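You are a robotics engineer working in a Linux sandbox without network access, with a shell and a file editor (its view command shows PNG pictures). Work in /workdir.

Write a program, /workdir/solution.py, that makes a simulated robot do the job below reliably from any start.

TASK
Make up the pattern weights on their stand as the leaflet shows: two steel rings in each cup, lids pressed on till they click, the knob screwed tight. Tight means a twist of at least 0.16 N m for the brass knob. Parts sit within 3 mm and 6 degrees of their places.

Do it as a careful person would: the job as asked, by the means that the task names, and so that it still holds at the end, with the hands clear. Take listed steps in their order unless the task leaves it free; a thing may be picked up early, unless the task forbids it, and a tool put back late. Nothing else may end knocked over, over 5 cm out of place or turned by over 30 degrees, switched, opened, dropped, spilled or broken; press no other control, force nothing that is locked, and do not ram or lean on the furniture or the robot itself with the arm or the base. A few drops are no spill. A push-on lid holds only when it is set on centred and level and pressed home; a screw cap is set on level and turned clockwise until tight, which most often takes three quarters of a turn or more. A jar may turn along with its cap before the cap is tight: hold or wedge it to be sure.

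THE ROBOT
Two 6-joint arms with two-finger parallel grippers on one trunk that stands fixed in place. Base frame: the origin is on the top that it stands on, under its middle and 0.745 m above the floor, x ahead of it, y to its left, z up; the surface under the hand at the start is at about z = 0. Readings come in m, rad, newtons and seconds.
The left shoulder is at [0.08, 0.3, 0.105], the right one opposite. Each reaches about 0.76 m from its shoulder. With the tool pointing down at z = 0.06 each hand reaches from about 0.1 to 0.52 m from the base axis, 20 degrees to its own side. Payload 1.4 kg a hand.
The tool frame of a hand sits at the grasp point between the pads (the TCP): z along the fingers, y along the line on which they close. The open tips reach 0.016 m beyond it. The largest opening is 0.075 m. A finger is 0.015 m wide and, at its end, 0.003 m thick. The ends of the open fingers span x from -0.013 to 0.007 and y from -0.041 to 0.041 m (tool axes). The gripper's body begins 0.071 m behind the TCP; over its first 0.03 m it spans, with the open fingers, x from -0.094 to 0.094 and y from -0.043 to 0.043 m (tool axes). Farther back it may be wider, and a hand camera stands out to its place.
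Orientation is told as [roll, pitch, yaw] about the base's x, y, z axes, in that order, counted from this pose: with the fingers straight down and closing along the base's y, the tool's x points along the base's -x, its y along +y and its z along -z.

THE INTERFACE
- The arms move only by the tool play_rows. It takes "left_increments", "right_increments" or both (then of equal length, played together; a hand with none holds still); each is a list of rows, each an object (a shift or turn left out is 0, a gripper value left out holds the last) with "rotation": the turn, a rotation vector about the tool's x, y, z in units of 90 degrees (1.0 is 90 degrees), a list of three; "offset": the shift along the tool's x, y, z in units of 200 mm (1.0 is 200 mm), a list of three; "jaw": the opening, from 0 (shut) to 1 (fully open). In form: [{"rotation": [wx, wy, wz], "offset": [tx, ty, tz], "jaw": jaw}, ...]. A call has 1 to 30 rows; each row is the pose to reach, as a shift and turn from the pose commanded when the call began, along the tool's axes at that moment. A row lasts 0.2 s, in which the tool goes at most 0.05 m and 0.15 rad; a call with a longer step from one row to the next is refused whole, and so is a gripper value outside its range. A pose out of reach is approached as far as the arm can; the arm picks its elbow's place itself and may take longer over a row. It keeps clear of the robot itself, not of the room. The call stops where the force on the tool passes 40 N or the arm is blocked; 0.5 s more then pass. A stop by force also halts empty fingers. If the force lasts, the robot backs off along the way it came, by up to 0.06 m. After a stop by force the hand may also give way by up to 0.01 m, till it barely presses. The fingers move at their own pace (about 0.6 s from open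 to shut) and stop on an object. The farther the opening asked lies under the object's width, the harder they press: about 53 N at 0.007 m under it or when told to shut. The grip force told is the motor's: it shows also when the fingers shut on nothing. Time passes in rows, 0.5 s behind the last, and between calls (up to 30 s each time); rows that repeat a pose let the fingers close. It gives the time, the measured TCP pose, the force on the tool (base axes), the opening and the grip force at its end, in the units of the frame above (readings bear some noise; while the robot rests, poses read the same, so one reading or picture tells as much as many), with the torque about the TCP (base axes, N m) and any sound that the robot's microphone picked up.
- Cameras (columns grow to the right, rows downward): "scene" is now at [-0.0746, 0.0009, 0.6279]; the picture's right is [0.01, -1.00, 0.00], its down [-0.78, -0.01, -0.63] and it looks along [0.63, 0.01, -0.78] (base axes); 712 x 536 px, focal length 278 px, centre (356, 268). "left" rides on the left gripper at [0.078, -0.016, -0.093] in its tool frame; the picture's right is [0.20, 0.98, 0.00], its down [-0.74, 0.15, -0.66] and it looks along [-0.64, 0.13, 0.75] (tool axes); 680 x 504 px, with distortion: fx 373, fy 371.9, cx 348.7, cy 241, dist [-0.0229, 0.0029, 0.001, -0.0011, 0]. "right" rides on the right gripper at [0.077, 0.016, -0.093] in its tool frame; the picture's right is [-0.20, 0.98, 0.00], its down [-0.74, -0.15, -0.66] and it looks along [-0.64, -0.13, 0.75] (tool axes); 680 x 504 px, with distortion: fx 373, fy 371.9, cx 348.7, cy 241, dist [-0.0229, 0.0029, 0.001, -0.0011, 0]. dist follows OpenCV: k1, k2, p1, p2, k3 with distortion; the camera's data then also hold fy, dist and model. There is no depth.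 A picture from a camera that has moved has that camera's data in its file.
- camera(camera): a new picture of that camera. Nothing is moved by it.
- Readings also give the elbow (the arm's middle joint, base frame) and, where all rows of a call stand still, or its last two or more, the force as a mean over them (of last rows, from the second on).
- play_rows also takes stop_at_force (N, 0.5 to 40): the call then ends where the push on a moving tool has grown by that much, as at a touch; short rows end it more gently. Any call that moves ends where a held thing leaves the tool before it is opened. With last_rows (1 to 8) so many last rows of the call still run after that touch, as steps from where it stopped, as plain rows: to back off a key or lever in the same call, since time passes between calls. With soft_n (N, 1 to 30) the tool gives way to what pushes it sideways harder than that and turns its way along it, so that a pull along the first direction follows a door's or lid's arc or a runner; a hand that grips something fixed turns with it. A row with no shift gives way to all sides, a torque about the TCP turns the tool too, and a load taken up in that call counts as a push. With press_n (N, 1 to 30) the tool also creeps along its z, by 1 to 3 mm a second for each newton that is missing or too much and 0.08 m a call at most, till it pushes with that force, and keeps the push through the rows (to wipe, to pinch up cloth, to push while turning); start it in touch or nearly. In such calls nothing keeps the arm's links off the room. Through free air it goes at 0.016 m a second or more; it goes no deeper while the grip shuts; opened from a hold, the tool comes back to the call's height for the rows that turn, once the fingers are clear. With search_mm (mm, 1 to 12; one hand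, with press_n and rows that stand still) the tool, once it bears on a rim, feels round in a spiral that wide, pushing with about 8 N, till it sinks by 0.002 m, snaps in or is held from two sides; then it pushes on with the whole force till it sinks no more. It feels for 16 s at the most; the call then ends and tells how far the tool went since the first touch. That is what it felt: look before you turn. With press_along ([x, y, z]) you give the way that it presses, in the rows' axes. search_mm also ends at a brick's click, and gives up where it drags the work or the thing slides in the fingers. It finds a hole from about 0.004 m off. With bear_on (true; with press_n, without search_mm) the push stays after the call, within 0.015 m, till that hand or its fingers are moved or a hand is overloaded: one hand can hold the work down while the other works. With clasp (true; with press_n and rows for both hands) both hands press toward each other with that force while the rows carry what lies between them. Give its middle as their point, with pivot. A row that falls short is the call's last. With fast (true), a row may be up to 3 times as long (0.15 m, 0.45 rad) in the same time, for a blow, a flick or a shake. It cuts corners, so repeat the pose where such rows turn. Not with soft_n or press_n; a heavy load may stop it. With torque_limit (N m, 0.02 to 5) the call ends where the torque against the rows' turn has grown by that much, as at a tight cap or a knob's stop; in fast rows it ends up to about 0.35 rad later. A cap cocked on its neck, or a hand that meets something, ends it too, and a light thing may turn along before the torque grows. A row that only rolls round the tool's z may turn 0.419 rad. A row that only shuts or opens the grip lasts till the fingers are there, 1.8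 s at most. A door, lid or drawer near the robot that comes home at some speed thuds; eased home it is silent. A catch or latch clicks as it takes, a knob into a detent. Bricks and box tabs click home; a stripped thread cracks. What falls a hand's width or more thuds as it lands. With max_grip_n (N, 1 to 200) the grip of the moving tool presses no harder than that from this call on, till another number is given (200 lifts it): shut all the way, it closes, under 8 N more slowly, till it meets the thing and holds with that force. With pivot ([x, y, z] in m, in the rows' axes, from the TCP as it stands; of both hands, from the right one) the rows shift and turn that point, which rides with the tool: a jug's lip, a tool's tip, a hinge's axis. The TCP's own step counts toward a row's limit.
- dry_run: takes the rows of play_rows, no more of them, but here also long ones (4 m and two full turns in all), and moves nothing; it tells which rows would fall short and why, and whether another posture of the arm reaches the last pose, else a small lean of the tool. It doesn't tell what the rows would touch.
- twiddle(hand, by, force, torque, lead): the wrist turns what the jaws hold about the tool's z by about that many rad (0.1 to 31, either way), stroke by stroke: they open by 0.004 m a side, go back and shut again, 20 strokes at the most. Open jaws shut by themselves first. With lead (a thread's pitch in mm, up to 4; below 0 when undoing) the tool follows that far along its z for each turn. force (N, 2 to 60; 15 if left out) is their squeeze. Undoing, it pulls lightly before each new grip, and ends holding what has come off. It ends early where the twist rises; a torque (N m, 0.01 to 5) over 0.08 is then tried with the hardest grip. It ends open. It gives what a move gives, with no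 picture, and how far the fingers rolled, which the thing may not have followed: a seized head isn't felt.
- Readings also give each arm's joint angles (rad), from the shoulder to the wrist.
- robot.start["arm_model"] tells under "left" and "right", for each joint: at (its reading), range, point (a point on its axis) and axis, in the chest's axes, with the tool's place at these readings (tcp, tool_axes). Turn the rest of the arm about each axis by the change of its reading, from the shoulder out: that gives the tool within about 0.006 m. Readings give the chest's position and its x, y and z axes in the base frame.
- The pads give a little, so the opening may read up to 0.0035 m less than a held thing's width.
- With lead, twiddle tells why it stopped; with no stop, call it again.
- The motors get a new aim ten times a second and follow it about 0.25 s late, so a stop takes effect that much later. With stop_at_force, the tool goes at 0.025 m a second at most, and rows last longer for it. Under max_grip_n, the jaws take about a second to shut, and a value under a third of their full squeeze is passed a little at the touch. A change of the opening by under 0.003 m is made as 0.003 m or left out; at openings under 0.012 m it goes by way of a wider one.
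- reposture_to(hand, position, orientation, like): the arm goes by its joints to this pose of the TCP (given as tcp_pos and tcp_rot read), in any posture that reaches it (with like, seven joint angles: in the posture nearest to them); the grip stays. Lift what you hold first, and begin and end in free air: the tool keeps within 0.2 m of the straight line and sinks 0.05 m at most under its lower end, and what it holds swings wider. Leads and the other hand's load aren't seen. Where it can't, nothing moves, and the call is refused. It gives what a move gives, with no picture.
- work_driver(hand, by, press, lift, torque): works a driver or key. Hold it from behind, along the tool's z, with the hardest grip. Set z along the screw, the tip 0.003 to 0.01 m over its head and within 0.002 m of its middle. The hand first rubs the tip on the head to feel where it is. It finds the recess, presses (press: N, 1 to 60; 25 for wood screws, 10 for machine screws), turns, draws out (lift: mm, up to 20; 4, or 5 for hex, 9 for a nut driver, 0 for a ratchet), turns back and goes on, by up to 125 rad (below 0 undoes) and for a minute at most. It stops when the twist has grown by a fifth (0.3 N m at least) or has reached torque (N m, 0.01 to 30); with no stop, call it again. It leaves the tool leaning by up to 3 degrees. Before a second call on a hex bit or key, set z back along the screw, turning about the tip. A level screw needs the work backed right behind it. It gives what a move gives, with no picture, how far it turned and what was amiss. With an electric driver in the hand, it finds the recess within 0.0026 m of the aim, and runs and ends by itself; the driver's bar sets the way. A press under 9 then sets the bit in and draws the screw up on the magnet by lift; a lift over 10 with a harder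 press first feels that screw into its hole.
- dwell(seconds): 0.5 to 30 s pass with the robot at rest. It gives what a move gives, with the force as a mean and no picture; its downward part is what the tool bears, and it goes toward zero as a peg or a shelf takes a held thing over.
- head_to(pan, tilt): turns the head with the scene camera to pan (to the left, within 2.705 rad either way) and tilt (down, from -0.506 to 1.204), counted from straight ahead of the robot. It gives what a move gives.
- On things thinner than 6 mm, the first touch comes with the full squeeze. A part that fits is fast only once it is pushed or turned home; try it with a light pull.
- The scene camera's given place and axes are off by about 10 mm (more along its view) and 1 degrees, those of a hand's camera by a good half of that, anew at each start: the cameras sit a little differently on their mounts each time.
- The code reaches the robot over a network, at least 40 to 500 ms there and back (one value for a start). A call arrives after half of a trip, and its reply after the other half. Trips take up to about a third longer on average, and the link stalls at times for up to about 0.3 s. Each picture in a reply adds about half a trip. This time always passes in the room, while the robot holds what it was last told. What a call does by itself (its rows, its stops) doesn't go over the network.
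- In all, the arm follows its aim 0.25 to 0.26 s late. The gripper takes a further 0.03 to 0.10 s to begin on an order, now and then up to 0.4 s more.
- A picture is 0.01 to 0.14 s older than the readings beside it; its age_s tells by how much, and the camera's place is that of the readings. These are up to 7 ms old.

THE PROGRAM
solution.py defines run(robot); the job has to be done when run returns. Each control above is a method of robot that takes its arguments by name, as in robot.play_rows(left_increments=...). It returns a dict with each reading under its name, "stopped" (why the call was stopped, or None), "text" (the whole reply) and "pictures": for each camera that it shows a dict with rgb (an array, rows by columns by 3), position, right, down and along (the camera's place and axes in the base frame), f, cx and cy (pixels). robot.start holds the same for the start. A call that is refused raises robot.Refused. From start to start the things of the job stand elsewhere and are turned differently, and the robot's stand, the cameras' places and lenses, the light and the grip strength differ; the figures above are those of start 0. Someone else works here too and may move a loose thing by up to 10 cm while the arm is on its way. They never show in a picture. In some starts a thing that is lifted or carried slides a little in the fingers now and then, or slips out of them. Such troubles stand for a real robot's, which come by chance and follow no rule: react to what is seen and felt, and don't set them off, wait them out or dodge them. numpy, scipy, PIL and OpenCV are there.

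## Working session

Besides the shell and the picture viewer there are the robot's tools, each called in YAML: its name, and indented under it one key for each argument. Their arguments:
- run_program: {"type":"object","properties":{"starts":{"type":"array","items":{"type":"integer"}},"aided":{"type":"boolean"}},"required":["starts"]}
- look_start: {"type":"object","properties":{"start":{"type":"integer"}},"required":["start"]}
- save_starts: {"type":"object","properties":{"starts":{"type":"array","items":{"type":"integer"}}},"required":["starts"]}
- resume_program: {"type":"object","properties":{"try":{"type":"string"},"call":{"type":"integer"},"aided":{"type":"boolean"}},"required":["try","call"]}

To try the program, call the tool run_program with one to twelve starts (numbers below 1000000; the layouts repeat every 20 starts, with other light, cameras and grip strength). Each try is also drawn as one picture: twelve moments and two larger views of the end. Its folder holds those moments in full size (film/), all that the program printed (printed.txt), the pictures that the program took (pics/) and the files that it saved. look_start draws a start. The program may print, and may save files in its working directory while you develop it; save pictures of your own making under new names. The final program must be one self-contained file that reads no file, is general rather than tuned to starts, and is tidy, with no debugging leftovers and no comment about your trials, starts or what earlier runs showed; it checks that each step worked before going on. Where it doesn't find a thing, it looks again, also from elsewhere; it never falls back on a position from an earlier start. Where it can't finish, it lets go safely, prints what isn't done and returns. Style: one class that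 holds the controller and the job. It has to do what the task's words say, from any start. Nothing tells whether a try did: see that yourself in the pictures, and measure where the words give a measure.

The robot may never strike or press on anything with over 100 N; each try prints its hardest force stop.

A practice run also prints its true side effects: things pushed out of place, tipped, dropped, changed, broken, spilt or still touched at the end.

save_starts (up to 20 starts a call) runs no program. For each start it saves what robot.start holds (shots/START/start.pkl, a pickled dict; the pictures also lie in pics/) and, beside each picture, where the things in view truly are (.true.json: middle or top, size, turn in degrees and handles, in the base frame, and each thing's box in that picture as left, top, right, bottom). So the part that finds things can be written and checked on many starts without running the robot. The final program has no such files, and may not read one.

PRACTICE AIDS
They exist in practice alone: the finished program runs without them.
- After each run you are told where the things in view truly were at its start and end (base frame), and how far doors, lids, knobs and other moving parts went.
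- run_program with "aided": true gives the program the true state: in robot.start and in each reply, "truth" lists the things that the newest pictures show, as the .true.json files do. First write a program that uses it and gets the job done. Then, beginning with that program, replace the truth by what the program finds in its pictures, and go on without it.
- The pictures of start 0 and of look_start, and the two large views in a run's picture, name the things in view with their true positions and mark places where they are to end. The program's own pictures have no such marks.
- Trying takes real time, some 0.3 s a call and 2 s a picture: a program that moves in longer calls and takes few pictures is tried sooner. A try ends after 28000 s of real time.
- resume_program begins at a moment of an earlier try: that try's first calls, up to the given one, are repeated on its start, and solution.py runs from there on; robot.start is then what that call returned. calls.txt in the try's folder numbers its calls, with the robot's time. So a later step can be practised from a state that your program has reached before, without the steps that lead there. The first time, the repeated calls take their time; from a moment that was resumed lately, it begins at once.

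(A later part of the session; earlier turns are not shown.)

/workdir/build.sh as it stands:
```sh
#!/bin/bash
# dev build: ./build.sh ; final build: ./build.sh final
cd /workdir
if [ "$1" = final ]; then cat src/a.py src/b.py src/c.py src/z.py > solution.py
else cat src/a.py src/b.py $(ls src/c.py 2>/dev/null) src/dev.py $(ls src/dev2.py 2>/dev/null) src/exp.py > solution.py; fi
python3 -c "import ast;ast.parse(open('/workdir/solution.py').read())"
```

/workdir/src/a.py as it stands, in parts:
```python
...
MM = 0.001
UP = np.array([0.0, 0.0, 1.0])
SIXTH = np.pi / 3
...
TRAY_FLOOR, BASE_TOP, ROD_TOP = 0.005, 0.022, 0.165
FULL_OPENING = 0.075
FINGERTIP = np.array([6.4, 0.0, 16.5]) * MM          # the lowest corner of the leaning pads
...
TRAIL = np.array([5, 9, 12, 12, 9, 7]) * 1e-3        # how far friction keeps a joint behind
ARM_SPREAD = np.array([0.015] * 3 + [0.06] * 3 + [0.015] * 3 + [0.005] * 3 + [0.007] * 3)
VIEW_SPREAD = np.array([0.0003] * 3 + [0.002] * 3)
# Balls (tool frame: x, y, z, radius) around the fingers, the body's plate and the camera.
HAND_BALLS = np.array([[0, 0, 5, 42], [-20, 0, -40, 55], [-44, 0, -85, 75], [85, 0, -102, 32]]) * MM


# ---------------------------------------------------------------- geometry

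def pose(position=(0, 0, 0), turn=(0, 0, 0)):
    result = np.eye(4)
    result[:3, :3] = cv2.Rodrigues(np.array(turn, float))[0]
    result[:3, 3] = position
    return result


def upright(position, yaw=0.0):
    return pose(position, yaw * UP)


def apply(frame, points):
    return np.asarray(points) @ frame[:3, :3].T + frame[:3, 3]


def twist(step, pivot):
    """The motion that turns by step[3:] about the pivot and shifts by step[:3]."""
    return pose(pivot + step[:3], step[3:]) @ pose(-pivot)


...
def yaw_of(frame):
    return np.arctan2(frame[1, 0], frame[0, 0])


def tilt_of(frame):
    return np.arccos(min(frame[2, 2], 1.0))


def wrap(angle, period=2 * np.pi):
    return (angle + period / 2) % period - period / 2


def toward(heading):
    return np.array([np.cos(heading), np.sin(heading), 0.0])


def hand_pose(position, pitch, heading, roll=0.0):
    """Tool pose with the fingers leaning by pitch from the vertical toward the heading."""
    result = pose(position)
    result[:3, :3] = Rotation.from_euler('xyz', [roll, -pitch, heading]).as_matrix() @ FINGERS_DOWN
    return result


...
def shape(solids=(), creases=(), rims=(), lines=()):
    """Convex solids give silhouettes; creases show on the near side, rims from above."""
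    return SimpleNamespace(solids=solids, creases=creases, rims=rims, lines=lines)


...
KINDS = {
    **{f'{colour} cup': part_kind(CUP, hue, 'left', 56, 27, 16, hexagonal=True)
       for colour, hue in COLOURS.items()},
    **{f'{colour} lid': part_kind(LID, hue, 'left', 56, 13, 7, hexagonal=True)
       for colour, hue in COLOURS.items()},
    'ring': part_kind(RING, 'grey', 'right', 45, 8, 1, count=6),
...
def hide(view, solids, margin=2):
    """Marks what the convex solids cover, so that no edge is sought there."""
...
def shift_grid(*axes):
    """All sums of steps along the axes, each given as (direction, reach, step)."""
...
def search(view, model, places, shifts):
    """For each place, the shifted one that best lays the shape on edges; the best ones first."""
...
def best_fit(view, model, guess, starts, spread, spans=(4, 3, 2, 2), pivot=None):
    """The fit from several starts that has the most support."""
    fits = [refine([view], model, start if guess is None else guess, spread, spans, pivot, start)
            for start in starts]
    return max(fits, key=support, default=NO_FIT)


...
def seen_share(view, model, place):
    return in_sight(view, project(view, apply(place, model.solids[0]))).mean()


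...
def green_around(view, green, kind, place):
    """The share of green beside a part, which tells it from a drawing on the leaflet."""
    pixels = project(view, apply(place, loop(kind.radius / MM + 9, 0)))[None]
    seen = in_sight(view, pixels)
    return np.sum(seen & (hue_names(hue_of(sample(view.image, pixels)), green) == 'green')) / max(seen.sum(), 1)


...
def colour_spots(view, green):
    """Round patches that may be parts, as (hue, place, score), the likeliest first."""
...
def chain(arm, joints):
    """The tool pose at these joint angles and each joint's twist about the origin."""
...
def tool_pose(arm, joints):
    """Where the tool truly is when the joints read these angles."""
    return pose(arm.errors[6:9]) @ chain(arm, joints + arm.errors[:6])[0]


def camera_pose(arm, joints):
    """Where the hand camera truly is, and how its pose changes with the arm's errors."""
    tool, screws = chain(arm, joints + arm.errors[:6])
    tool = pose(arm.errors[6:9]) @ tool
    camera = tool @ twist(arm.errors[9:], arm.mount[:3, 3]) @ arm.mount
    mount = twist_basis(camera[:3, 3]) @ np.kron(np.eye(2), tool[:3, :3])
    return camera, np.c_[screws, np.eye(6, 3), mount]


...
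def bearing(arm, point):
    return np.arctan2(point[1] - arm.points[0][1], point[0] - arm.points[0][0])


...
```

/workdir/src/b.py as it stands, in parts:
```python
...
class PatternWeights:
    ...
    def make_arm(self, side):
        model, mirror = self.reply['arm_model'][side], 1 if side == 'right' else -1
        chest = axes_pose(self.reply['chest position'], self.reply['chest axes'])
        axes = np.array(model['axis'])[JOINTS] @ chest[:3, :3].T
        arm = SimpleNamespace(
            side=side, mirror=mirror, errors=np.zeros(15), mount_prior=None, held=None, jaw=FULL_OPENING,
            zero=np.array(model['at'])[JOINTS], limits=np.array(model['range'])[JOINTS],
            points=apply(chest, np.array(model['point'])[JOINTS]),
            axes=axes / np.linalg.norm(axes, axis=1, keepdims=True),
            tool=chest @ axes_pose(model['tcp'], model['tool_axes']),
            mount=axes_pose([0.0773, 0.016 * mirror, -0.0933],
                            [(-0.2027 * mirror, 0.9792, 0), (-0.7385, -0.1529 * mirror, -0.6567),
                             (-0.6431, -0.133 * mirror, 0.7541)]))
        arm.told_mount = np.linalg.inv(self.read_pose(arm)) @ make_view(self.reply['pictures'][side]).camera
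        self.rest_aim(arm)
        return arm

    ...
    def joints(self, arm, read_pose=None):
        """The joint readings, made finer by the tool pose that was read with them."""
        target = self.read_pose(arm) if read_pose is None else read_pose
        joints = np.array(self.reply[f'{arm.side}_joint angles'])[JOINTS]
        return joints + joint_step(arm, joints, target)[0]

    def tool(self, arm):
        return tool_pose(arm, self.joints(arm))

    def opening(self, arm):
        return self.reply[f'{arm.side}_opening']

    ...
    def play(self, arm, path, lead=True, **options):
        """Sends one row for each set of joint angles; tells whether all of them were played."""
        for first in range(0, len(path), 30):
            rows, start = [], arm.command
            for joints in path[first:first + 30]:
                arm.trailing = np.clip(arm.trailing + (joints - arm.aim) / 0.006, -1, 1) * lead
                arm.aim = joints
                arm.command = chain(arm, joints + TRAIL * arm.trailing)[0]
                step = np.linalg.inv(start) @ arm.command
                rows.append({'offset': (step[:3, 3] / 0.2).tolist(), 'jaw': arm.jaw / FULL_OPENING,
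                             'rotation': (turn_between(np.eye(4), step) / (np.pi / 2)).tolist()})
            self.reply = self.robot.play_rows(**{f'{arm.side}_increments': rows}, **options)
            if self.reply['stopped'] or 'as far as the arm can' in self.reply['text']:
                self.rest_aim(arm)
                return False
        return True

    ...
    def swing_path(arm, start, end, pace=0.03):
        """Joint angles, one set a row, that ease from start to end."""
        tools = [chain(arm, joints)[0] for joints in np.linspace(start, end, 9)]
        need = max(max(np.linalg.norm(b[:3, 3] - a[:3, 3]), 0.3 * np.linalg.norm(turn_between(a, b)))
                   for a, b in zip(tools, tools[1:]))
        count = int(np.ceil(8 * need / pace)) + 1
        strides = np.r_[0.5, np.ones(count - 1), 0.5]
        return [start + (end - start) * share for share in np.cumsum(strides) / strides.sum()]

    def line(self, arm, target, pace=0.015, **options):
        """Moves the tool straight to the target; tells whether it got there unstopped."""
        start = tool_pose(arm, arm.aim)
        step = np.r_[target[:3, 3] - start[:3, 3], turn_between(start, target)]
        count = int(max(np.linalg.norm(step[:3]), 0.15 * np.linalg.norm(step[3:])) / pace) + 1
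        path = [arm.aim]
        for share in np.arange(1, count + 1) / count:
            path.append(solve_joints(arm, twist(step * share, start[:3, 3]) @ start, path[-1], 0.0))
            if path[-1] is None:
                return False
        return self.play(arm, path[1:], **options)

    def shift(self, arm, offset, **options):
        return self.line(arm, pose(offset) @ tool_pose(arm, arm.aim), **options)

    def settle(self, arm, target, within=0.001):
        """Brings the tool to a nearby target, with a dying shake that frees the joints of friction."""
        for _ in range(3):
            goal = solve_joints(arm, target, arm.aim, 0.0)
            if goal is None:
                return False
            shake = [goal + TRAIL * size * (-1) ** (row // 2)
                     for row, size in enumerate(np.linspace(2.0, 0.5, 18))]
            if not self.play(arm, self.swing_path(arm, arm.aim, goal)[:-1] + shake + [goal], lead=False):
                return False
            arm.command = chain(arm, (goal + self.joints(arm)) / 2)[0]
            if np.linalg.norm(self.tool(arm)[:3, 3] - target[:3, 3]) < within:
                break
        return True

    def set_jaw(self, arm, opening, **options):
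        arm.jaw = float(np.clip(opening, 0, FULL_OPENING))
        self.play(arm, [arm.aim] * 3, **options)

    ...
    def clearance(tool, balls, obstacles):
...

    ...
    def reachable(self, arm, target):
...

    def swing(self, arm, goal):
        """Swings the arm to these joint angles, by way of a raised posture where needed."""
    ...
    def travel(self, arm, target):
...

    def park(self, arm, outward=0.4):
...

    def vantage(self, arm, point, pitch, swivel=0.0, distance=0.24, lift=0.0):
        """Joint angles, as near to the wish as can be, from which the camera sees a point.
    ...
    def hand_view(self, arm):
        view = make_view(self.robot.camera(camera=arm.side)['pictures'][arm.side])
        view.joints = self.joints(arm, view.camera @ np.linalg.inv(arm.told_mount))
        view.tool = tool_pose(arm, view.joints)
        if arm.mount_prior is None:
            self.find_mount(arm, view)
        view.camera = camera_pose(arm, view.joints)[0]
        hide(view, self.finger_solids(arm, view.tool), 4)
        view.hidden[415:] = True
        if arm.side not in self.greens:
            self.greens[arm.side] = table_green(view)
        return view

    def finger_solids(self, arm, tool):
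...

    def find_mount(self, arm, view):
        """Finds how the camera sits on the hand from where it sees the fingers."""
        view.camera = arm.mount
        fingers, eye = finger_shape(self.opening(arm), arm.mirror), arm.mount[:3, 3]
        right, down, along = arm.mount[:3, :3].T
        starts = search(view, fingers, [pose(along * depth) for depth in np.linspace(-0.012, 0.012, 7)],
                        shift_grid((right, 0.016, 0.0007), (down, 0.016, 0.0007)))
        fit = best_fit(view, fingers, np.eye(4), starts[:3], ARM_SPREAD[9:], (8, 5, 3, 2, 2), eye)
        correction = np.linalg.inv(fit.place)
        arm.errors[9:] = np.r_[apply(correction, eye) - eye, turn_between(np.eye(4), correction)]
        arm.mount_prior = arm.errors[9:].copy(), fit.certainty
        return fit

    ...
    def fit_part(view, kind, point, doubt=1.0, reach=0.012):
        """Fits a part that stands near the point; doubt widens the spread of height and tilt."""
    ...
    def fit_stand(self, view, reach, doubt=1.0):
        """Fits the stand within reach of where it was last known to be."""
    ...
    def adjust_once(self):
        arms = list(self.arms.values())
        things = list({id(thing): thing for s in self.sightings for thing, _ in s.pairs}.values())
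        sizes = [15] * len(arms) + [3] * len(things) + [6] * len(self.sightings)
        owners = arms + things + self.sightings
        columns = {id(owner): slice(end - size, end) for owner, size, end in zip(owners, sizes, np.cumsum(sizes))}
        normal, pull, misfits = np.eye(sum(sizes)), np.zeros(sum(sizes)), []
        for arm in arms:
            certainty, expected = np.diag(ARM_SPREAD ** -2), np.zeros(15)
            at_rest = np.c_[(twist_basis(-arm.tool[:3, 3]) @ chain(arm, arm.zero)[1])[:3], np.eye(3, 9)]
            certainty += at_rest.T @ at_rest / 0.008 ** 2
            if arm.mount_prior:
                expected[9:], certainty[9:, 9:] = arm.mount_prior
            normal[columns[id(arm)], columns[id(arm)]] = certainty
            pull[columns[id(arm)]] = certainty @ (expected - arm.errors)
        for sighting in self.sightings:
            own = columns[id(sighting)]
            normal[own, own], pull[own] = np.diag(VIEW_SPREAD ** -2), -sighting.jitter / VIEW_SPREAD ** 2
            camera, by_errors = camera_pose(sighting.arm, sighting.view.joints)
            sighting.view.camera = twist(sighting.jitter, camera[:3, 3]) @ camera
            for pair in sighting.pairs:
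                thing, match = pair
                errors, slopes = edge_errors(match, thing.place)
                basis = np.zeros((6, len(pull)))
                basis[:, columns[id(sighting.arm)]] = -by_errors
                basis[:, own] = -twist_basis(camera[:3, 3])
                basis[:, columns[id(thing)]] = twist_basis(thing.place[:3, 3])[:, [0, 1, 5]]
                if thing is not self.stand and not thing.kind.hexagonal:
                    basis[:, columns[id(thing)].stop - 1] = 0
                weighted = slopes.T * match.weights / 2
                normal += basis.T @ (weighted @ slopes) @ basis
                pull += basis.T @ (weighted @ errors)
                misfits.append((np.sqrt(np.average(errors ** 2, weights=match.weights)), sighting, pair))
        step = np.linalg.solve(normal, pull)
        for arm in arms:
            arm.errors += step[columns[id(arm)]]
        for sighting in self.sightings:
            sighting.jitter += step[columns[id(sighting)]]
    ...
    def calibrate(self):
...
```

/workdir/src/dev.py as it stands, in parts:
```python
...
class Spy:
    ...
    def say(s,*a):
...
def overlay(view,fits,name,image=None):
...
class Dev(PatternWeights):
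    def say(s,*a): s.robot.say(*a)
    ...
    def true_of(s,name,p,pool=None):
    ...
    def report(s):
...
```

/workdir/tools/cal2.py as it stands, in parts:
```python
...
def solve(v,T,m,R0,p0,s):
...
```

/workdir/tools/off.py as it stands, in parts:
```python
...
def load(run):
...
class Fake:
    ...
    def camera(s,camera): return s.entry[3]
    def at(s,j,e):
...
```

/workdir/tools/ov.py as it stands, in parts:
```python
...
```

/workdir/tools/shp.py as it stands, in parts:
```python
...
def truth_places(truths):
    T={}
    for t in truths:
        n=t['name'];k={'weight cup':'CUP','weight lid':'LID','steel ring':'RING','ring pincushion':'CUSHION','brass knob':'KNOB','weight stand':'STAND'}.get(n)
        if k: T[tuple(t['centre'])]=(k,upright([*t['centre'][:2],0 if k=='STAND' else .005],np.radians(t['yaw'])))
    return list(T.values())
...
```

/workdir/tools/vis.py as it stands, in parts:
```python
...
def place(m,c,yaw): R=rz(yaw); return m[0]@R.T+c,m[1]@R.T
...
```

```bash
cd /workdir && python3 - <<'E'
s=open('src/a.py').read()
s=s.replace("""ARM_SPREAD = np.array([0.015] * 3 + [0.06] * 3 + [0.015] * 3 + [0.005] * 3 + [0.007] * 3)
VIEW_SPREAD = np.array([0.0003] * 3 + [0.002] * 3)""","""# An arm's errors: joint offsets, a shift of the whole, the camera's seat and the joints' play.
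OFFSETS, SHIFT, SEAT, PLAY = slice(0, 6), slice(6, 9), slice(9, 15), slice(15, 21)
USUAL_ERRORS = np.r_[np.zeros(15), 0.002, 0.0004, 0.0002, 0.0004, 0.0008, 0.0004]
ERROR_SPREAD = np.r_[[0.01] * 3, [0.06] * 3, [0.015] * 3, [0.005] * 3, [0.007] * 3, 0.001, [0.0004] * 5]
VIEW_SPREAD = np.array([0.0002] * 3 + [0.001] * 3)""")
s=s.replace("arm.errors[6:9]","arm.errors[SHIFT]").replace("arm.errors[:6]","arm.errors[OFFSETS]").replace("arm.errors[9:]","arm.errors[SEAT]")
s=s.replace("def camera_pose(arm, joints):","def camera_pose(arm, joints, trailing):")
s=s.replace("    tool, screws = chain(arm, joints + arm.errors[OFFSETS])\n","    tool, screws = chain(arm, joints + arm.errors[OFFSETS] - arm.errors[PLAY] * trailing)\n")
s=s.replace("np.c_[screws, np.eye(6, 3), mount]","np.c_[screws, np.eye(6, 3), mount, -screws * trailing]")
open('src/a.py','w').write(s)
s=open('src/b.py').read()
s=s.replace("arm.errors[9:]","arm.errors[SEAT]").replace("ARM_SPREAD[9:]","ERROR_SPREAD[SEAT]").replace("errors=np.zeros(15)","errors=USUAL_ERRORS.copy()")
s=s.replace("        return tool_pose(arm, self.joints(arm))","        return tool_pose(arm, self.joints(arm) - arm.errors[PLAY] * arm.trailing)")
s=s.replace("joints + TRAIL * arm.trailing","joints + (TRAIL + arm.errors[PLAY]) * arm.trailing")
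s=s.replace("        view.tool = tool_pose(arm, view.joints)\n","        view.trailing = arm.trailing\n        view.tool = tool_pose(arm, view.joints - arm.errors[PLAY] * arm.trailing)\n")
s=s.replace("camera_pose(arm, view.joints)[0]","camera_pose(arm, view.joints, view.trailing)[0]").replace("camera_pose(sighting.arm, sighting.view.joints)","camera_pose(sighting.arm, sighting.view.joints, sighting.view.trailing)")
s=s.replace("sizes = [15] * len(arms)","sizes = [len(USUAL_ERRORS)] * len(arms)")
s=s.replace("np.diag(ARM_SPREAD ** -2), np.zeros(15)","np.diag(ERROR_SPREAD ** -2), USUAL_ERRORS.copy()").replace("np.eye(3, 9)]","np.eye(3, 15)]").replace("expected[9:], certainty[9:, 9:]","expected[SEAT], certainty[SEAT, SEAT]")
s=s.replace("slopes.T * match.weights / 2","slopes.T * match.weights / 4")
s=s.replace("for share in np.cumsum(strides) / strides.sum()]","for share in np.cumsum(strides) / strides.sum()] + [end]")
s=s.replace("return self.play(arm, path[1:], **options)","return self.play(arm, path[1:] + path[-1:], **options)")
s=s.replace("self.swing_path(arm, arm.aim, goal)[:-1] + shake","self.swing_path(arm, arm.aim, goal)[:-2] + shake")
open('src/b.py','w').write(s)
E
cat > src/c.py <<'E'

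    # ------------------------------------------------------------ taking a part

    @staticmethod
    def grip_pose(kind, place, pitch, heading):
        """The tool pose that holds a part, standing at the place, by the tips of the pads."""
        tool = hand_pose((0, 0, 0), pitch, heading)
        tool[:3, 3] = place[:3, 3] + kind.pinch * UP - apply(tool, FINGERTIP)
        return tool

    def rod_headings(self, arm, kind, yaw):
        """Headings of the hand at the rod, the best first; a hexagon has to get the given yaw."""
        straight = bearing(arm, self.stand.place[:3, 3])
        if not kind.hexagonal:
            return straight + np.array([0, 0.25, -0.25, 0.5, -0.5])
        turn = wrap(yaw + SIXTH / 2 - straight, SIXTH)
        return straight + np.array([turn, turn - np.sign(turn) * SIXTH])

    def suits_rod(self, arm, kind, pitch):
        """Tells whether a part that is held at this pitch can be lifted over the rod."""
        above = pose((ROD_TOP + HOVER + 0.006) * UP) @ self.stand.place
        return any(self.reachable(arm, self.grip_pose(kind, above, pitch, heading)) is not None
                   for heading in self.rod_headings(arm, kind, yaw_of(self.stand.place)))

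    def plan_grip(self, arm, thing, pitches):
        """Pitch and heading for a grip that keeps fingers and camera off the other things."""
        kind, straight = thing.kind, bearing(arm, thing.place[:3, 3])
        if kind.hexagonal:
            turns = wrap(yaw_of(thing.place) + SIXTH / 2 - straight, SIXTH) + SIXTH * np.arange(-2, 3)
        else:
            turns = np.arange(-1.6, 1.7, 0.16)
        obstacles, plans = self.obstacles(skip=thing), []
        half = [0, kind.width / 2 + GAP, 0, 0]
        fingers = np.vstack([(FINGER_BALLS + half) * [1, side, 1, 1] for side in (1, -1)])
        for rank, pitch in enumerate(pitches):
            for turn in turns:
                tool = self.grip_pose(kind, thing.place, pitch, straight + turn)
                gap = min(self.clearance(tool, fingers, obstacles[1:]), self.clearance(tool, BODY_BALLS, obstacles))
                if gap > 0.002:
                    plans.append((0.3 * rank + abs(turn) + 150 * max(0.009 - gap, 0), pitch, straight + turn, tool))
        for _, pitch, heading, tool in sorted(plans, key=lambda plan: plan[0]):
            if all(self.reachable(arm, pose(rise * UP) @ tool) is not None for rise in (0, 0.06)):
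                return pitch, heading
        return None

    def take(self, arm, thing, pitches):
        """Looks at a part from just above, grips it and lifts it; tells whether it is held."""
        kind = thing.kind
        plan = self.plan_grip(arm, thing, pitches)
        if plan is None:
            return False
        pitch, heading = plan
        rise = pose((kind.height - kind.pinch + 0.022) * UP)
        arm.jaw = min(kind.width + 2 * GAP, FULL_OPENING)
        above = rise @ self.grip_pose(kind, thing.place, pitch, heading)
        if not self.travel(arm, pose(0.025 * UP) @ above) or not self.line(arm, above):
            return False
        fit = self.fit_part(self.hand_view(arm), kind, thing.place[:3, 3])
        if fit.quality < 0.6:
            return False
        thing.place = upright(fit.place[:3, 3], yaw_of(fit.place))
        if kind.hexagonal:
            heading += wrap(yaw_of(thing.place) + SIXTH / 2 - heading, SIXTH)
        grip = self.grip_pose(kind, thing.place, pitch, heading)
        self.settle(arm, pose((kind.height - kind.pinch + 0.01) * UP) @ grip)
        if not self.line(arm, grip, stop_at_force=10):
            return False
        self.set_jaw(arm, 0.0)
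        in_hand = np.linalg.inv(self.tool(arm)) @ upright(thing.place[:3, 3], heading + SIXTH / 2)
        in_hand[1, 3] = 0.0
        arm.held = SimpleNamespace(name=thing.name, kind=kind, in_hand=in_hand)
        self.things = [other for other in self.things if other is not thing]
        self.shift(arm, 0.06 * UP)
        return abs(self.opening(arm) - kind.width) < 0.005

    # ------------------------------------------------------------ threading

    def fit_held(self, view, arm, tool, own):
        """Fits the held part in a view, from the pose that it had in the hand."""
        held = arm.held
        guess, tip = tool @ held.in_hand, apply(tool, FINGERTIP)
        forward, across = toward(yaw_of(tool) + np.pi), tool[:3, 1]
        shifts = shift_grid((forward, 0.004, 0.001), (UP, 0.005, 0.0005), (across, 0.001 if own else 0.005, 0.0005))
        starts = search(view, held.kind.shape, [twist(np.r_[0, 0, 0, across * tip_angle], tip) @ guess
                                                for tip_angle in (0, -0.08, 0.08, -0.16, 0.16)], shifts)
        spread = [0.003, 0.003, 0.003, 0.05, 0.05, 0.01]
        return best_fit(view, held.kind.shape, guess, starts[:3], spread, (3, 2, 2))

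    def watch_pose(self, arm):
        """Puts the idle hand's camera where it sees the rod from the side."""
        goal = self.vantage(arm, self.stand.place[:3, 3] + 0.11 * UP, 0.7, -0.25 * arm.mirror * -1, 0.25, 0.3)
        arm.jaw = FULL_OPENING
        return goal is not None and self.swing(arm, goal)
E
python3 - <<'E'
s=open('/workdir/src/a.py').read()
s=s.replace("""# Balls (tool frame""","""GAP = 0.007                                          # between an open finger and the part
HOVER = 0.012                                        # of a part over the rod while it is aimed
# Balls (tool frame""")
s=s.replace("""[85, 0, -102, 32]]) * MM
""","""[85, 0, -102, 32]]) * MM
BODY_BALLS = np.array([[85, 0, -102, 19], [-80, 35, -80, 22], [-80, -35, -80, 22]]) * MM
FINGER_BALLS = np.array([[0, 1, 11, 6], [-4, 2, -2, 8], [-18, 2, -8, 8], [-3, 7, -24, 10], [-32, 5, -26, 10]]) * MM
""")
open('/workdir/src/a.py','w').write(s)
E
cat > src/exp.py <<'E'
def tr(j,name,p):
    q=j.true_of(name,p,j.robot.truth);return (np.array(q['centre'])*1e3,q['yaw'],q['tilt']) if q else None
def experiment(j):
    j.calibrate(); j.report()
    for s in j.sightings: j.say(len(s.pairs),s.jitter*1e3)
    for a in j.arms.values(): j.say(np.degrees(a.errors[:6]),a.errors[6:]*1e3)
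    for name,pitch,apex in(('white cup',.8,.047),('ring',.7,.058),('ring',.7,.058),('white lid',.8,.06)):
        kind=KINDS[name];arm=j.arms[kind.side];other=[a for a in j.arms.values() if a is not arm][0]
        j.watch_pose(other)
        thing=[t for t in j.things if t.name==name][0];p0=thing.place[:3,3].copy()
        ok=j.take(arm,thing,[pitch,pitch-.05,pitch-.1]);j.say('take',name,ok,j.opening(arm),(thing.place[:3,3]-p0)*1e3,arm.held and arm.held.in_hand[:3,3]*1e3)
        if not ok: return
        heading=j.rod_headings(arm,kind,yaw_of(j.stand.place))[0]
        T=upright(j.stand.place[:3,3]+(ROD_TOP+HOVER)*UP,heading+SIXTH/2)@np.linalg.inv(arm.held.in_hand)
        j.travel(arm,pose(.01*UP)@T);j.settle(arm,T)
        for k in range(2):
            tool=j.tool(arm);D=[]
            for a in(arm,other):
                v=j.hand_view(a)
                if a is other: hide(v,j.finger_solids(arm,tool),6)
                h=j.fit_held(v,arm,tool,a is arm);hide(v,[apply(h.place,kind.shape.solids[0])]);st=j.fit_stand(v,.006);overlay(v,[h,st],f'o{j.robot.n:03d}.jpg')
                d=h.place[:3,3]-apply(st.place,ROD_TOP*UP);f=toward(np.arctan2(*(T[1::-1,3]-v.camera[1::-1,3])));D.append((d,f))
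                j.say('  view',a.side,'q %.2f'%h.quality,'d',d*1e3,'vs guess',(h.place-tool@arm.held.in_hand)[:3,3]*1e3,'tilt %.1f'%np.degrees(tilt_of(h.place)),'dir',f[:2]*10)
            W=[np.outer(f,f)/9+np.outer(np.cross(f,UP),np.cross(f,UP))/.1 for d,f in D];d=np.linalg.solve(sum(W)[:2,:2],sum(w@d for w,(d,f) in zip(W,D))[:2])
            j.say('  est',d*1e3,'truth',tr(j,name,T[:3,3]),tr(j,'weight stand',T[:3,3]))
            if k==0: T=pose([*-d,0])@tool;j.settle(arm,T)
        tip=apply(T,FINGERTIP)[2]
        for dz in(.022,.045,tip-apex):
            G=pose(-dz*UP)@T;ok=j.line(arm,G,stop_at_force=10);j.say('  down',dz,ok,(j.tool(arm)-G)[:3,3]*1e3,j.reply[arm.side+'_force'])
            if not ok: return
        if 'lid' in name:
            for k in range(8):
                G=pose(-.003*UP)@G;ok=j.line(arm,G);j.hand_view(other);j.say('  lid',ok,'apex',apply(j.tool(arm),FINGERTIP)*1e3,(j.tool(arm)-G)[:3,3]*1e3,j.reply[arm.side+'_force'],tr(j,name,T[:3,3]))
        j.set_jaw(arm,kind.width+2*GAP);arm.held=None
        j.shift(arm,.02*UP);j.shift(arm,-.05*toward(heading)+.03*UP)
        j.hand_view(other);j.say('  after',tr(j,name,T[:3,3]),tr(j,'white cup',T[:3,3]),tr(j,'weight stand',T[:3,3]))
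        j.stack_top=.049
        j.park(arm)
E
./build.sh
```

```text
(no output)
```

run_program:
  starts: [17]
  aided: true

```text
start 17: the program ran to its end; ended at 104 s after 36 calls; force stops 0; side effects: none; picture: runs/011_start17/film.png
truly, at the start (base frame, m): weight stand middle [0.338, 0.038, 0.083], turned -100.0 degrees; weight cup middle [0.267, 0.246, 0.018], turned -81.0 degrees; steel ring middle [0.271, -0.152, 0.009], turned -97.0 degrees; steel ring middle [0.366, -0.164, 0.009], turned -97.0 degrees; steel ring middle [0.263, -0.224, 0.009], turned -97.0 degrees; steel ring middle [0.357, -0.235, 0.009], turned -97.0 degrees; weight cup middle [0.252, 0.337, 0.018], turned -81.0 degrees; steel ring middle [0.254, -0.295, 0.009], turned -97.0 degrees; steel ring middle [0.348, -0.307, 0.009], turned -97.0 degrees; ring pincushion middle [0.34, -0.375, 0.018], turned -97.0 degrees; weight lid middle [0.35, 0.353, 0.012], turned -81.0 degrees; weight lid middle [0.366, 0.262, 0.012], turned -81.0 degrees; weight lid middle [0.335, 0.444, 0.012], turned -81.0 degrees; brass knob middle [0.246, -0.364, 0.015], turned -97.0 degrees; cup tray middle [0.301, 0.345, 0.007], turned -81.0 degrees; ring tray middle [0.308, -0.263, 0.007], turned -97.0 degrees
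truly, at the end (base frame, m): weight stand middle [0.245, 0.009, 0.083], turned -105.0 degrees; weight cup middle [0.267, 0.246, 0.018], turned -81.0 degrees; steel ring middle [0.271, -0.152, 0.009], turned -97.0 degrees; steel ring middle [0.366, -0.164, 0.009], turned -97.0 degrees; weight cup middle [0.237, 0.427, 0.018], turned -81.0 degrees; steel ring middle [0.263, -0.224, 0.009], turned -97.0 degrees; steel ring middle [0.357, -0.235, 0.009], turned -97.0 degrees; weight cup middle [0.252, 0.337, 0.018], turned -81.0 degrees; steel ring middle [0.254, -0.295, 0.009], turned -97.0 degrees; steel ring middle [0.348, -0.307, 0.009], turned -97.0 degrees; ring pincushion middle [0.34, -0.375, 0.018], turned -97.0 degrees; weight lid middle [0.35, 0.353, 0.012], turned -81.0 degrees; weight lid middle [0.366, 0.262, 0.012], turned -81.0 degrees; weight lid middle [0.335, 0.444, 0.012], turned -81.0 degrees; brass knob middle [0.246, -0.364, 0.015], turned -97.0 degrees; ring tray middle [0.308, -0.263, 0.007], turned -97.0 degrees
Traceback (most recent call last):
  File "solution.py", line 1027, in run
    try: experiment(Dev(spy))
         ~~~~~~~~~~^^^^^^^^^^
  File "solution.py", line 1041, in experiment
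    thing=[t for t in j.things if t.name==name][0];p0=thing.place[:3,3].copy()
          ~~~~~~~~~~~~~~~~~~~~~~~~~~~~~~~~~~~~~^^^
IndexError: list index out of range
```

```bash
cd /workdir && grep -v "parts\|sight\|  stand q" $(ls -d runs/* | tail -1)/log.txt | cut -c1-200
```

```text
[7] mount left 0.87 [ 0.3  0.3  1.9 -3.2 -6.9  9.8  2.   0.4  0.2  0.4  0.8  0.4]
[22] mount right 0.88 [-3.2 -2.5  0.5 -8.6  1.5  4.6  2.   0.4  0.2  0.4  0.8  0.4]
[35]   map wooden lid [365.4 261.5] [-0.6 -0.5] 1.6
[35]   map purple lid [330.8 442.9] [-4.2 -1.1] 1.6
[35]   map white lid [348.1 352.3] [-1.9 -0.7] 1.6
[35]   map wooden cup [232.4 424.4] [-4.6 -2.6] 1.5
[35]   map white lid [276.  228.8] [-90.  -33.2] 1.5
[35]   map purple cup [249.3 334.1] [-2.7 -2.9] 1.3
[35]   map ring [ 343.  -306.7] [-5.   0.3] -24.4
[35]   map ring [ 249.1 -295. ] [-4.9 -0. ] -23.2
[35]   map ring [ 258.  -223.4] [-5.   0.6] -22.1
[35]   map ring [ 266.7 -152.2] [-4.3 -0.2] -21.7
[35]   map pincushion [ 334.6 -375.2] [-5.4 -0.2] -24.4
[35]   map ring [ 351.6 -235.5] [-5.4 -0.5] -23.3
[35]   map knob [ 241.  -363.7] [-5.   0.3] -23.4
[35]   map weight stand [338.  24.] [  0. -14.] 2.5
[35] 4 [ 0.2 -0.   0.   0.3 -1.  -0.6]
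[35] 5 [-0.   0.   0.1  0.1 -0.2  0.1]
[35] 4 [-0.2  0.1 -0.  -0.2  1.   0.1]
[35] 5 [ 0.  -0.1 -0.1 -0.4  0.3  0. ]
[35] 0 [0. 0. 0. 0. 0. 0.]
[35] 0 [0. 0. 0. 0. 0. 0.]
[35] 0 [0. 0. 0. 0. 0. 0.]
[35] 7 [ 0.3 -0.   0.1 -0.1 -1.8  0.4]
[35] 5 [-0.1  0.  -0.1 -0.2  0.7  0.3]
[35] 5 [-0.2  0.1 -0.1  1.1  0.6 -0.5]
[35] 4 [-0.  -0.1  0.1 -0.7 -0.3 -0.6]
[35] 0 [0. 0. 0. 0. 0. 0.]
[35] 0 [0. 0. 0. 0. 0. 0.]
[35] 0 [0. 0. 0. 0. 0. 0.]
[35] [ 0.   0.9  0.6  1.4  1.7 -0.5] [ 6.5 -4.   5.1  0.4  0.6  1.8 -2.2 -7.3 11.5  1.9  0.6  0.2  0.9  0.9  0.3]
[35] [ 0.  -0.   0.3  5.   0.7 -0. ] [17.2  1.6 -3.1 -3.1 -2.4  0.6 -8.4 -0.8  5.4  2.4  0.8  0.2  1.2  0.9  0.2]
[36] Traceback (most recent call last):
  File "solution.py", line 1027, in run
    try: experiment(Dev(spy))
         ~~~~~~~~~~^^^^^^^^^^
  File "solution.py", line 1041, in experiment
    thing=[t for t in j.things if t.name==name][0];p0=thing.place[:3,3].copy()
          ~~~~~~~~~~~~~~~~~~~~~~~~~~~~~~~~~~~~~^^^
IndexError: list index out of range

[36] end 104.0 50.06377577781677
```

```bash
cd /workdir && grep "stand q\|parts" runs/011*/log.txt | cut -c1-150; cat runs/011*/calls.txt | cut -c1-90 | sed -n 1,20p; python3 tools/ov.py 011 3 500 pics/005 o011 o013 o015 o017 o030
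```

```text
[7]  parts wooden lid:0.82 purple lid:0.81 white lid:1.00
[9]  parts wooden lid:0.99 white lid:0.94 wooden cup:0.92
[11]  parts purple lid:1.00 wooden lid:0.91 white lid:0.94 white lid:0.76
[13]  parts wooden lid:0.97 purple cup:0.82 purple lid:0.96 wooden cup:0.84 white lid:0.96
[15]  stand q 0.28 n 290 [ 33.  -29.5   2.4]
[17]  stand q 0.31 n 286 [ 37.3 -31.4  -3.6]
[19]  stand q 0.40 n 197 [-51.4 -20.2   3.5]
[22]  parts ring:0.95 ring:0.89 ring:0.88 ring:0.93 pincushion:0.90
[24]  parts ring:0.94 ring:0.82 ring:0.89 pincushion:0.94 ring:0.93
[26]  parts ring:0.88 ring:0.93 knob:0.90 pincushion:0.88
[28]  parts ring:0.72 ring:0.89 ring:0.97 knob:0.79 pincushion:0.94
[30]  stand q 0.33 n 387 [ 24.9 -53.2   3.5]
[32]  stand q 0.26 n 353 [ 50.2 -43.   -4.9]
[34]  stand q 0.26 n 276 [ 32.1 -39.3  -7.2]
1 2.8 s play_rows
2 6.2 s play_rows
3 9.1 s play_rows
4 12.7 s play_rows
5 13.2 s camera
6 19.3 s play_rows
7 19.8 s camera
8 23.8 s play_rows
9 24.2 s camera
10 29.9 s play_rows
11 30.4 s camera
12 36.9 s play_rows
13 37.4 s camera
14 44.3 s play_rows
15 44.9 s camera
16 48.3 s play_rows
17 48.8 s camera
18 53.7 s play_rows
19 54.2 s camera
20 58.5 s play_rows
```

View /workdir/my/t.png

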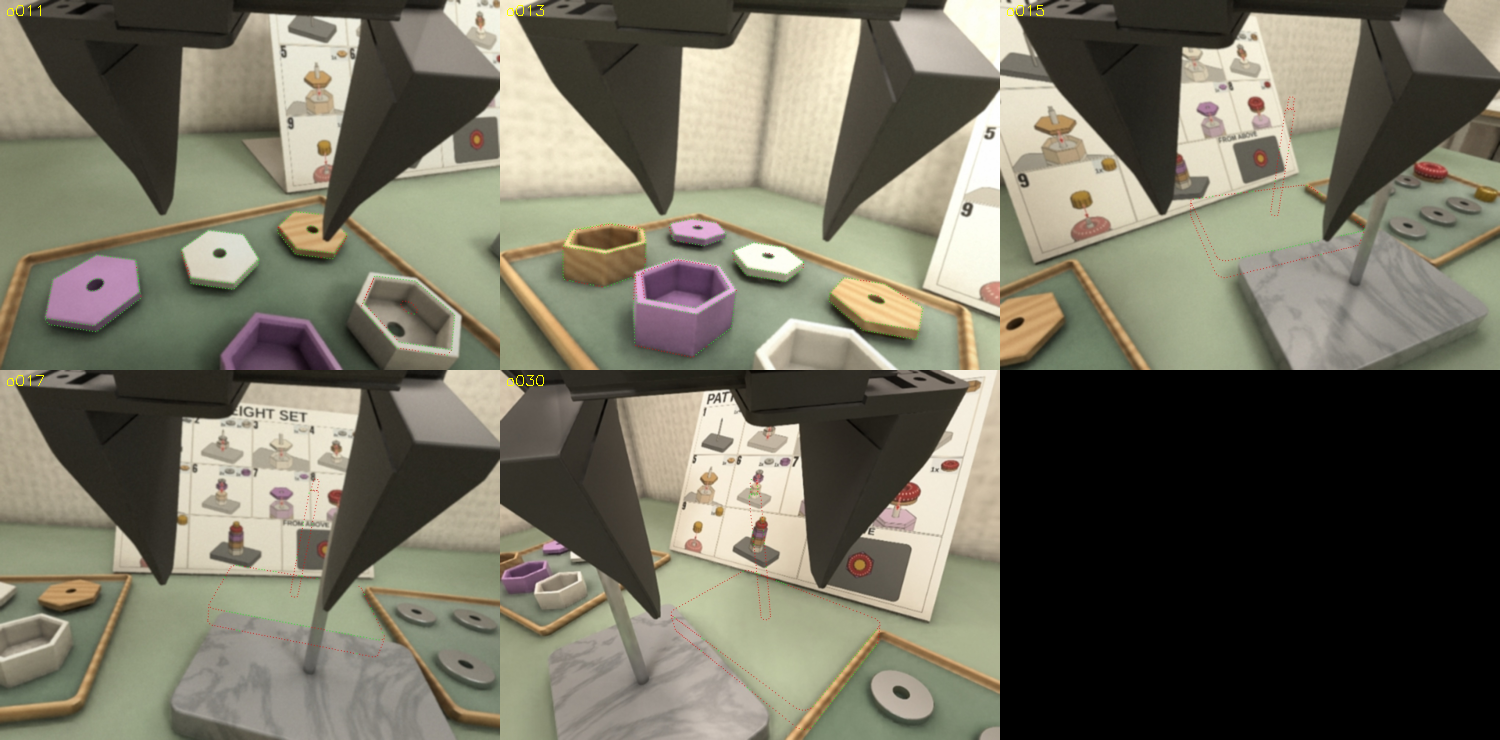

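```bash
cd /workdir && cat > tools/t2.py <<'E'
import sys; sys.path.insert(0,'/workdir/tools')
from off import *
d,st,log=load('011');os.chdir(d);f=Fake(st);j=Dev(f);ims=[]
for e in log[1:4]:
    h=f.at(j,e);v=j.hand_view(j.arms[h]);fits=[]
    for hue,p,sc in colour_spots(v,j.greens[h]):
        if np.linalg.norm(p-v.camera[:3,3])>.4: continue
        o=[]
        for n,k in KINDS.items():
            if k.hue==hue:
                ft=j.fit_part(v,k,p,5);o.append('%s q%.2f n%d z%.0f seen%.2f g%.2f'%(n,ft.quality,ft.count,ft.place[2,3]*1e3,seen_share(v,k.shape,ft.place),green_around(v,j.greens[h],k,ft.place)))
                if 'cup' in n: fits.append(ft)
        print(e[0],hue,p[:2]*1e3,'%.2f'%sc,o)
    overlay(v,fits,'/workdir/my/x.png');ims.append(cv2.imread('/workdir/my/x.png')[500:])
cv2.imwrite('/workdir/my/t.png',np.vstack(ims))
E
python3 tools/t2.py
```

```text
[7] mount left 0.87 [ 0.3  0.3  1.9 -3.2 -6.9  9.8  2.   0.4  0.2  0.4  0.8  0.4]
7 wood [378. 260.] 0.95 ['wooden cup q0.51 n132 z-2 seen0.83 g0.78', 'wooden lid q0.82 n99 z11 seen0.83 g0.98']
7 purple [336. 440.] 0.94 ['purple cup q0.48 n146 z-1 seen0.94 g0.71', 'purple lid q0.81 n97 z6 seen0.83 g0.91']
7 purple [262. 334.] 0.93 ['purple cup q1.00 n127 z4 seen0.56 g0.85', 'purple lid q0.80 n83 z17 seen0.67 g1.00']
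7 wood [242. 420.] 0.78 ['wooden cup q1.00 n171 z0 seen0.72 g0.55', 'wooden lid q0.75 n115 z15 seen0.83 g0.90']
7 grey [358. 352.] 0.78 ['white cup q0.48 n165 z17 seen1.00 g0.73', 'white lid q1.00 n98 z9 seen1.00 g0.96', 'ring q0.35 n86 z20 seen1.00 g0.58']
7 grey [290. 238.] 0.74 ['white cup q0.97 n132 z7 seen0.50 g0.56', 'white lid q0.72 n97 z22 seen0.50 g1.00', 'ring q0.46 n80 z0 seen0.70 g0.57']
7 grey [486. 196.] 0.32 ['white cup q0.33 n64 z1 seen0.50 g0.48', 'white lid q0.46 n41 z-0 seen0.50 g0.58', 'ring q0.48 n46 z-14 seen0.69 g0.55']
9 wood [380. 258.] 0.92 ['wooden cup q0.50 n235 z19 seen1.00 g0.64', 'wooden lid q0.99 n135 z14 seen1.00 g0.85']
9 purple [338. 438.] 0.89 ['purple cup q0.43 n103 z-4 seen0.89 g0.77', 'purple lid q0.99 n70 z6 seen0.75 g0.80']
9 purple [264. 338.] 0.89 ['purple cup q0.98 n222 z5 seen0.78 g0.52', 'purple lid q0.61 n172 z10 seen1.00 g0.71']
9 wood [238. 412.] 0.68 ['wooden cup q0.92 n199 z0 seen1.00 g0.69', 'wooden lid q0.45 n128 z-9 seen1.00 g0.58']
9 grey [360. 352.] 0.66 ['white cup q0.42 n164 z-4 seen1.00 g0.69', 'white lid q0.94 n110 z11 seen1.00 g0.81', 'ring q0.38 n84 z8 seen1.00 g0.60']
9 grey [488. 230.] 0.53 ['white cup q0.22 n165 z20 seen0.89 g0.51', 'white lid q0.37 n98 z-12 seen1.00 g0.40', 'ring q0.33 n72 z-13 seen1.00 g0.40']
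9 grey [302. 256.] 0.31 ['white cup q0.12 n164 z5 seen0.56 g1.00', 'white lid q1.00 n31 z25 seen0.33 g1.00', 'ring q0.32 n31 z6 seen0.36 g0.94']
11 purple [272. 328.] 0.94 ['purple cup q0.92 n123 z6 seen0.39 g0.30', 'purple lid q0.79 n82 z20 seen0.50 g0.95']
11 purple [342. 444.] 0.92 ['purple cup q0.42 n232 z-5 seen1.00 g0.67', 'purple lid q1.00 n158 z9 seen1.00 g0.81']
11 wood [382. 258.] 0.85 ['wooden cup q0.47 n132 z-0 seen0.83 g0.75', 'wooden lid q0.91 n93 z15 seen0.83 g0.83']
11 grey [356. 352.] 0.64 ['white cup q0.42 n182 z-2 seen1.00 g0.67', 'white lid q0.93 n123 z12 seen1.00 g0.83', 'ring q0.32 n92 z7 seen1.00 g0.60']
11 grey [296. 214.] 0.49 ['white cup q0.26 n210 z-10 seen1.00 g0.21', 'white lid q0.75 n155 z3 seen1.00 g0.42', 'ring q0.32 n108 z3 seen1.00 g0.04']
11 grey [490. 234.] 0.49 ['white cup q0.34 n82 z-5 seen0.89 g0.47', 'white lid q0.39 n61 z-11 seen1.00 g0.47', 'ring q0.43 n47 z-10 seen1.00 g0.32']
11 grey [276. 252.] 0.44 ['white cup q0.94 n225 z9 seen0.78 g0.58', 'white lid q0.65 n115 z7 seen0.67 g0.45', 'ring q0.28 n124 z19 seen0.95 g0.44']
```

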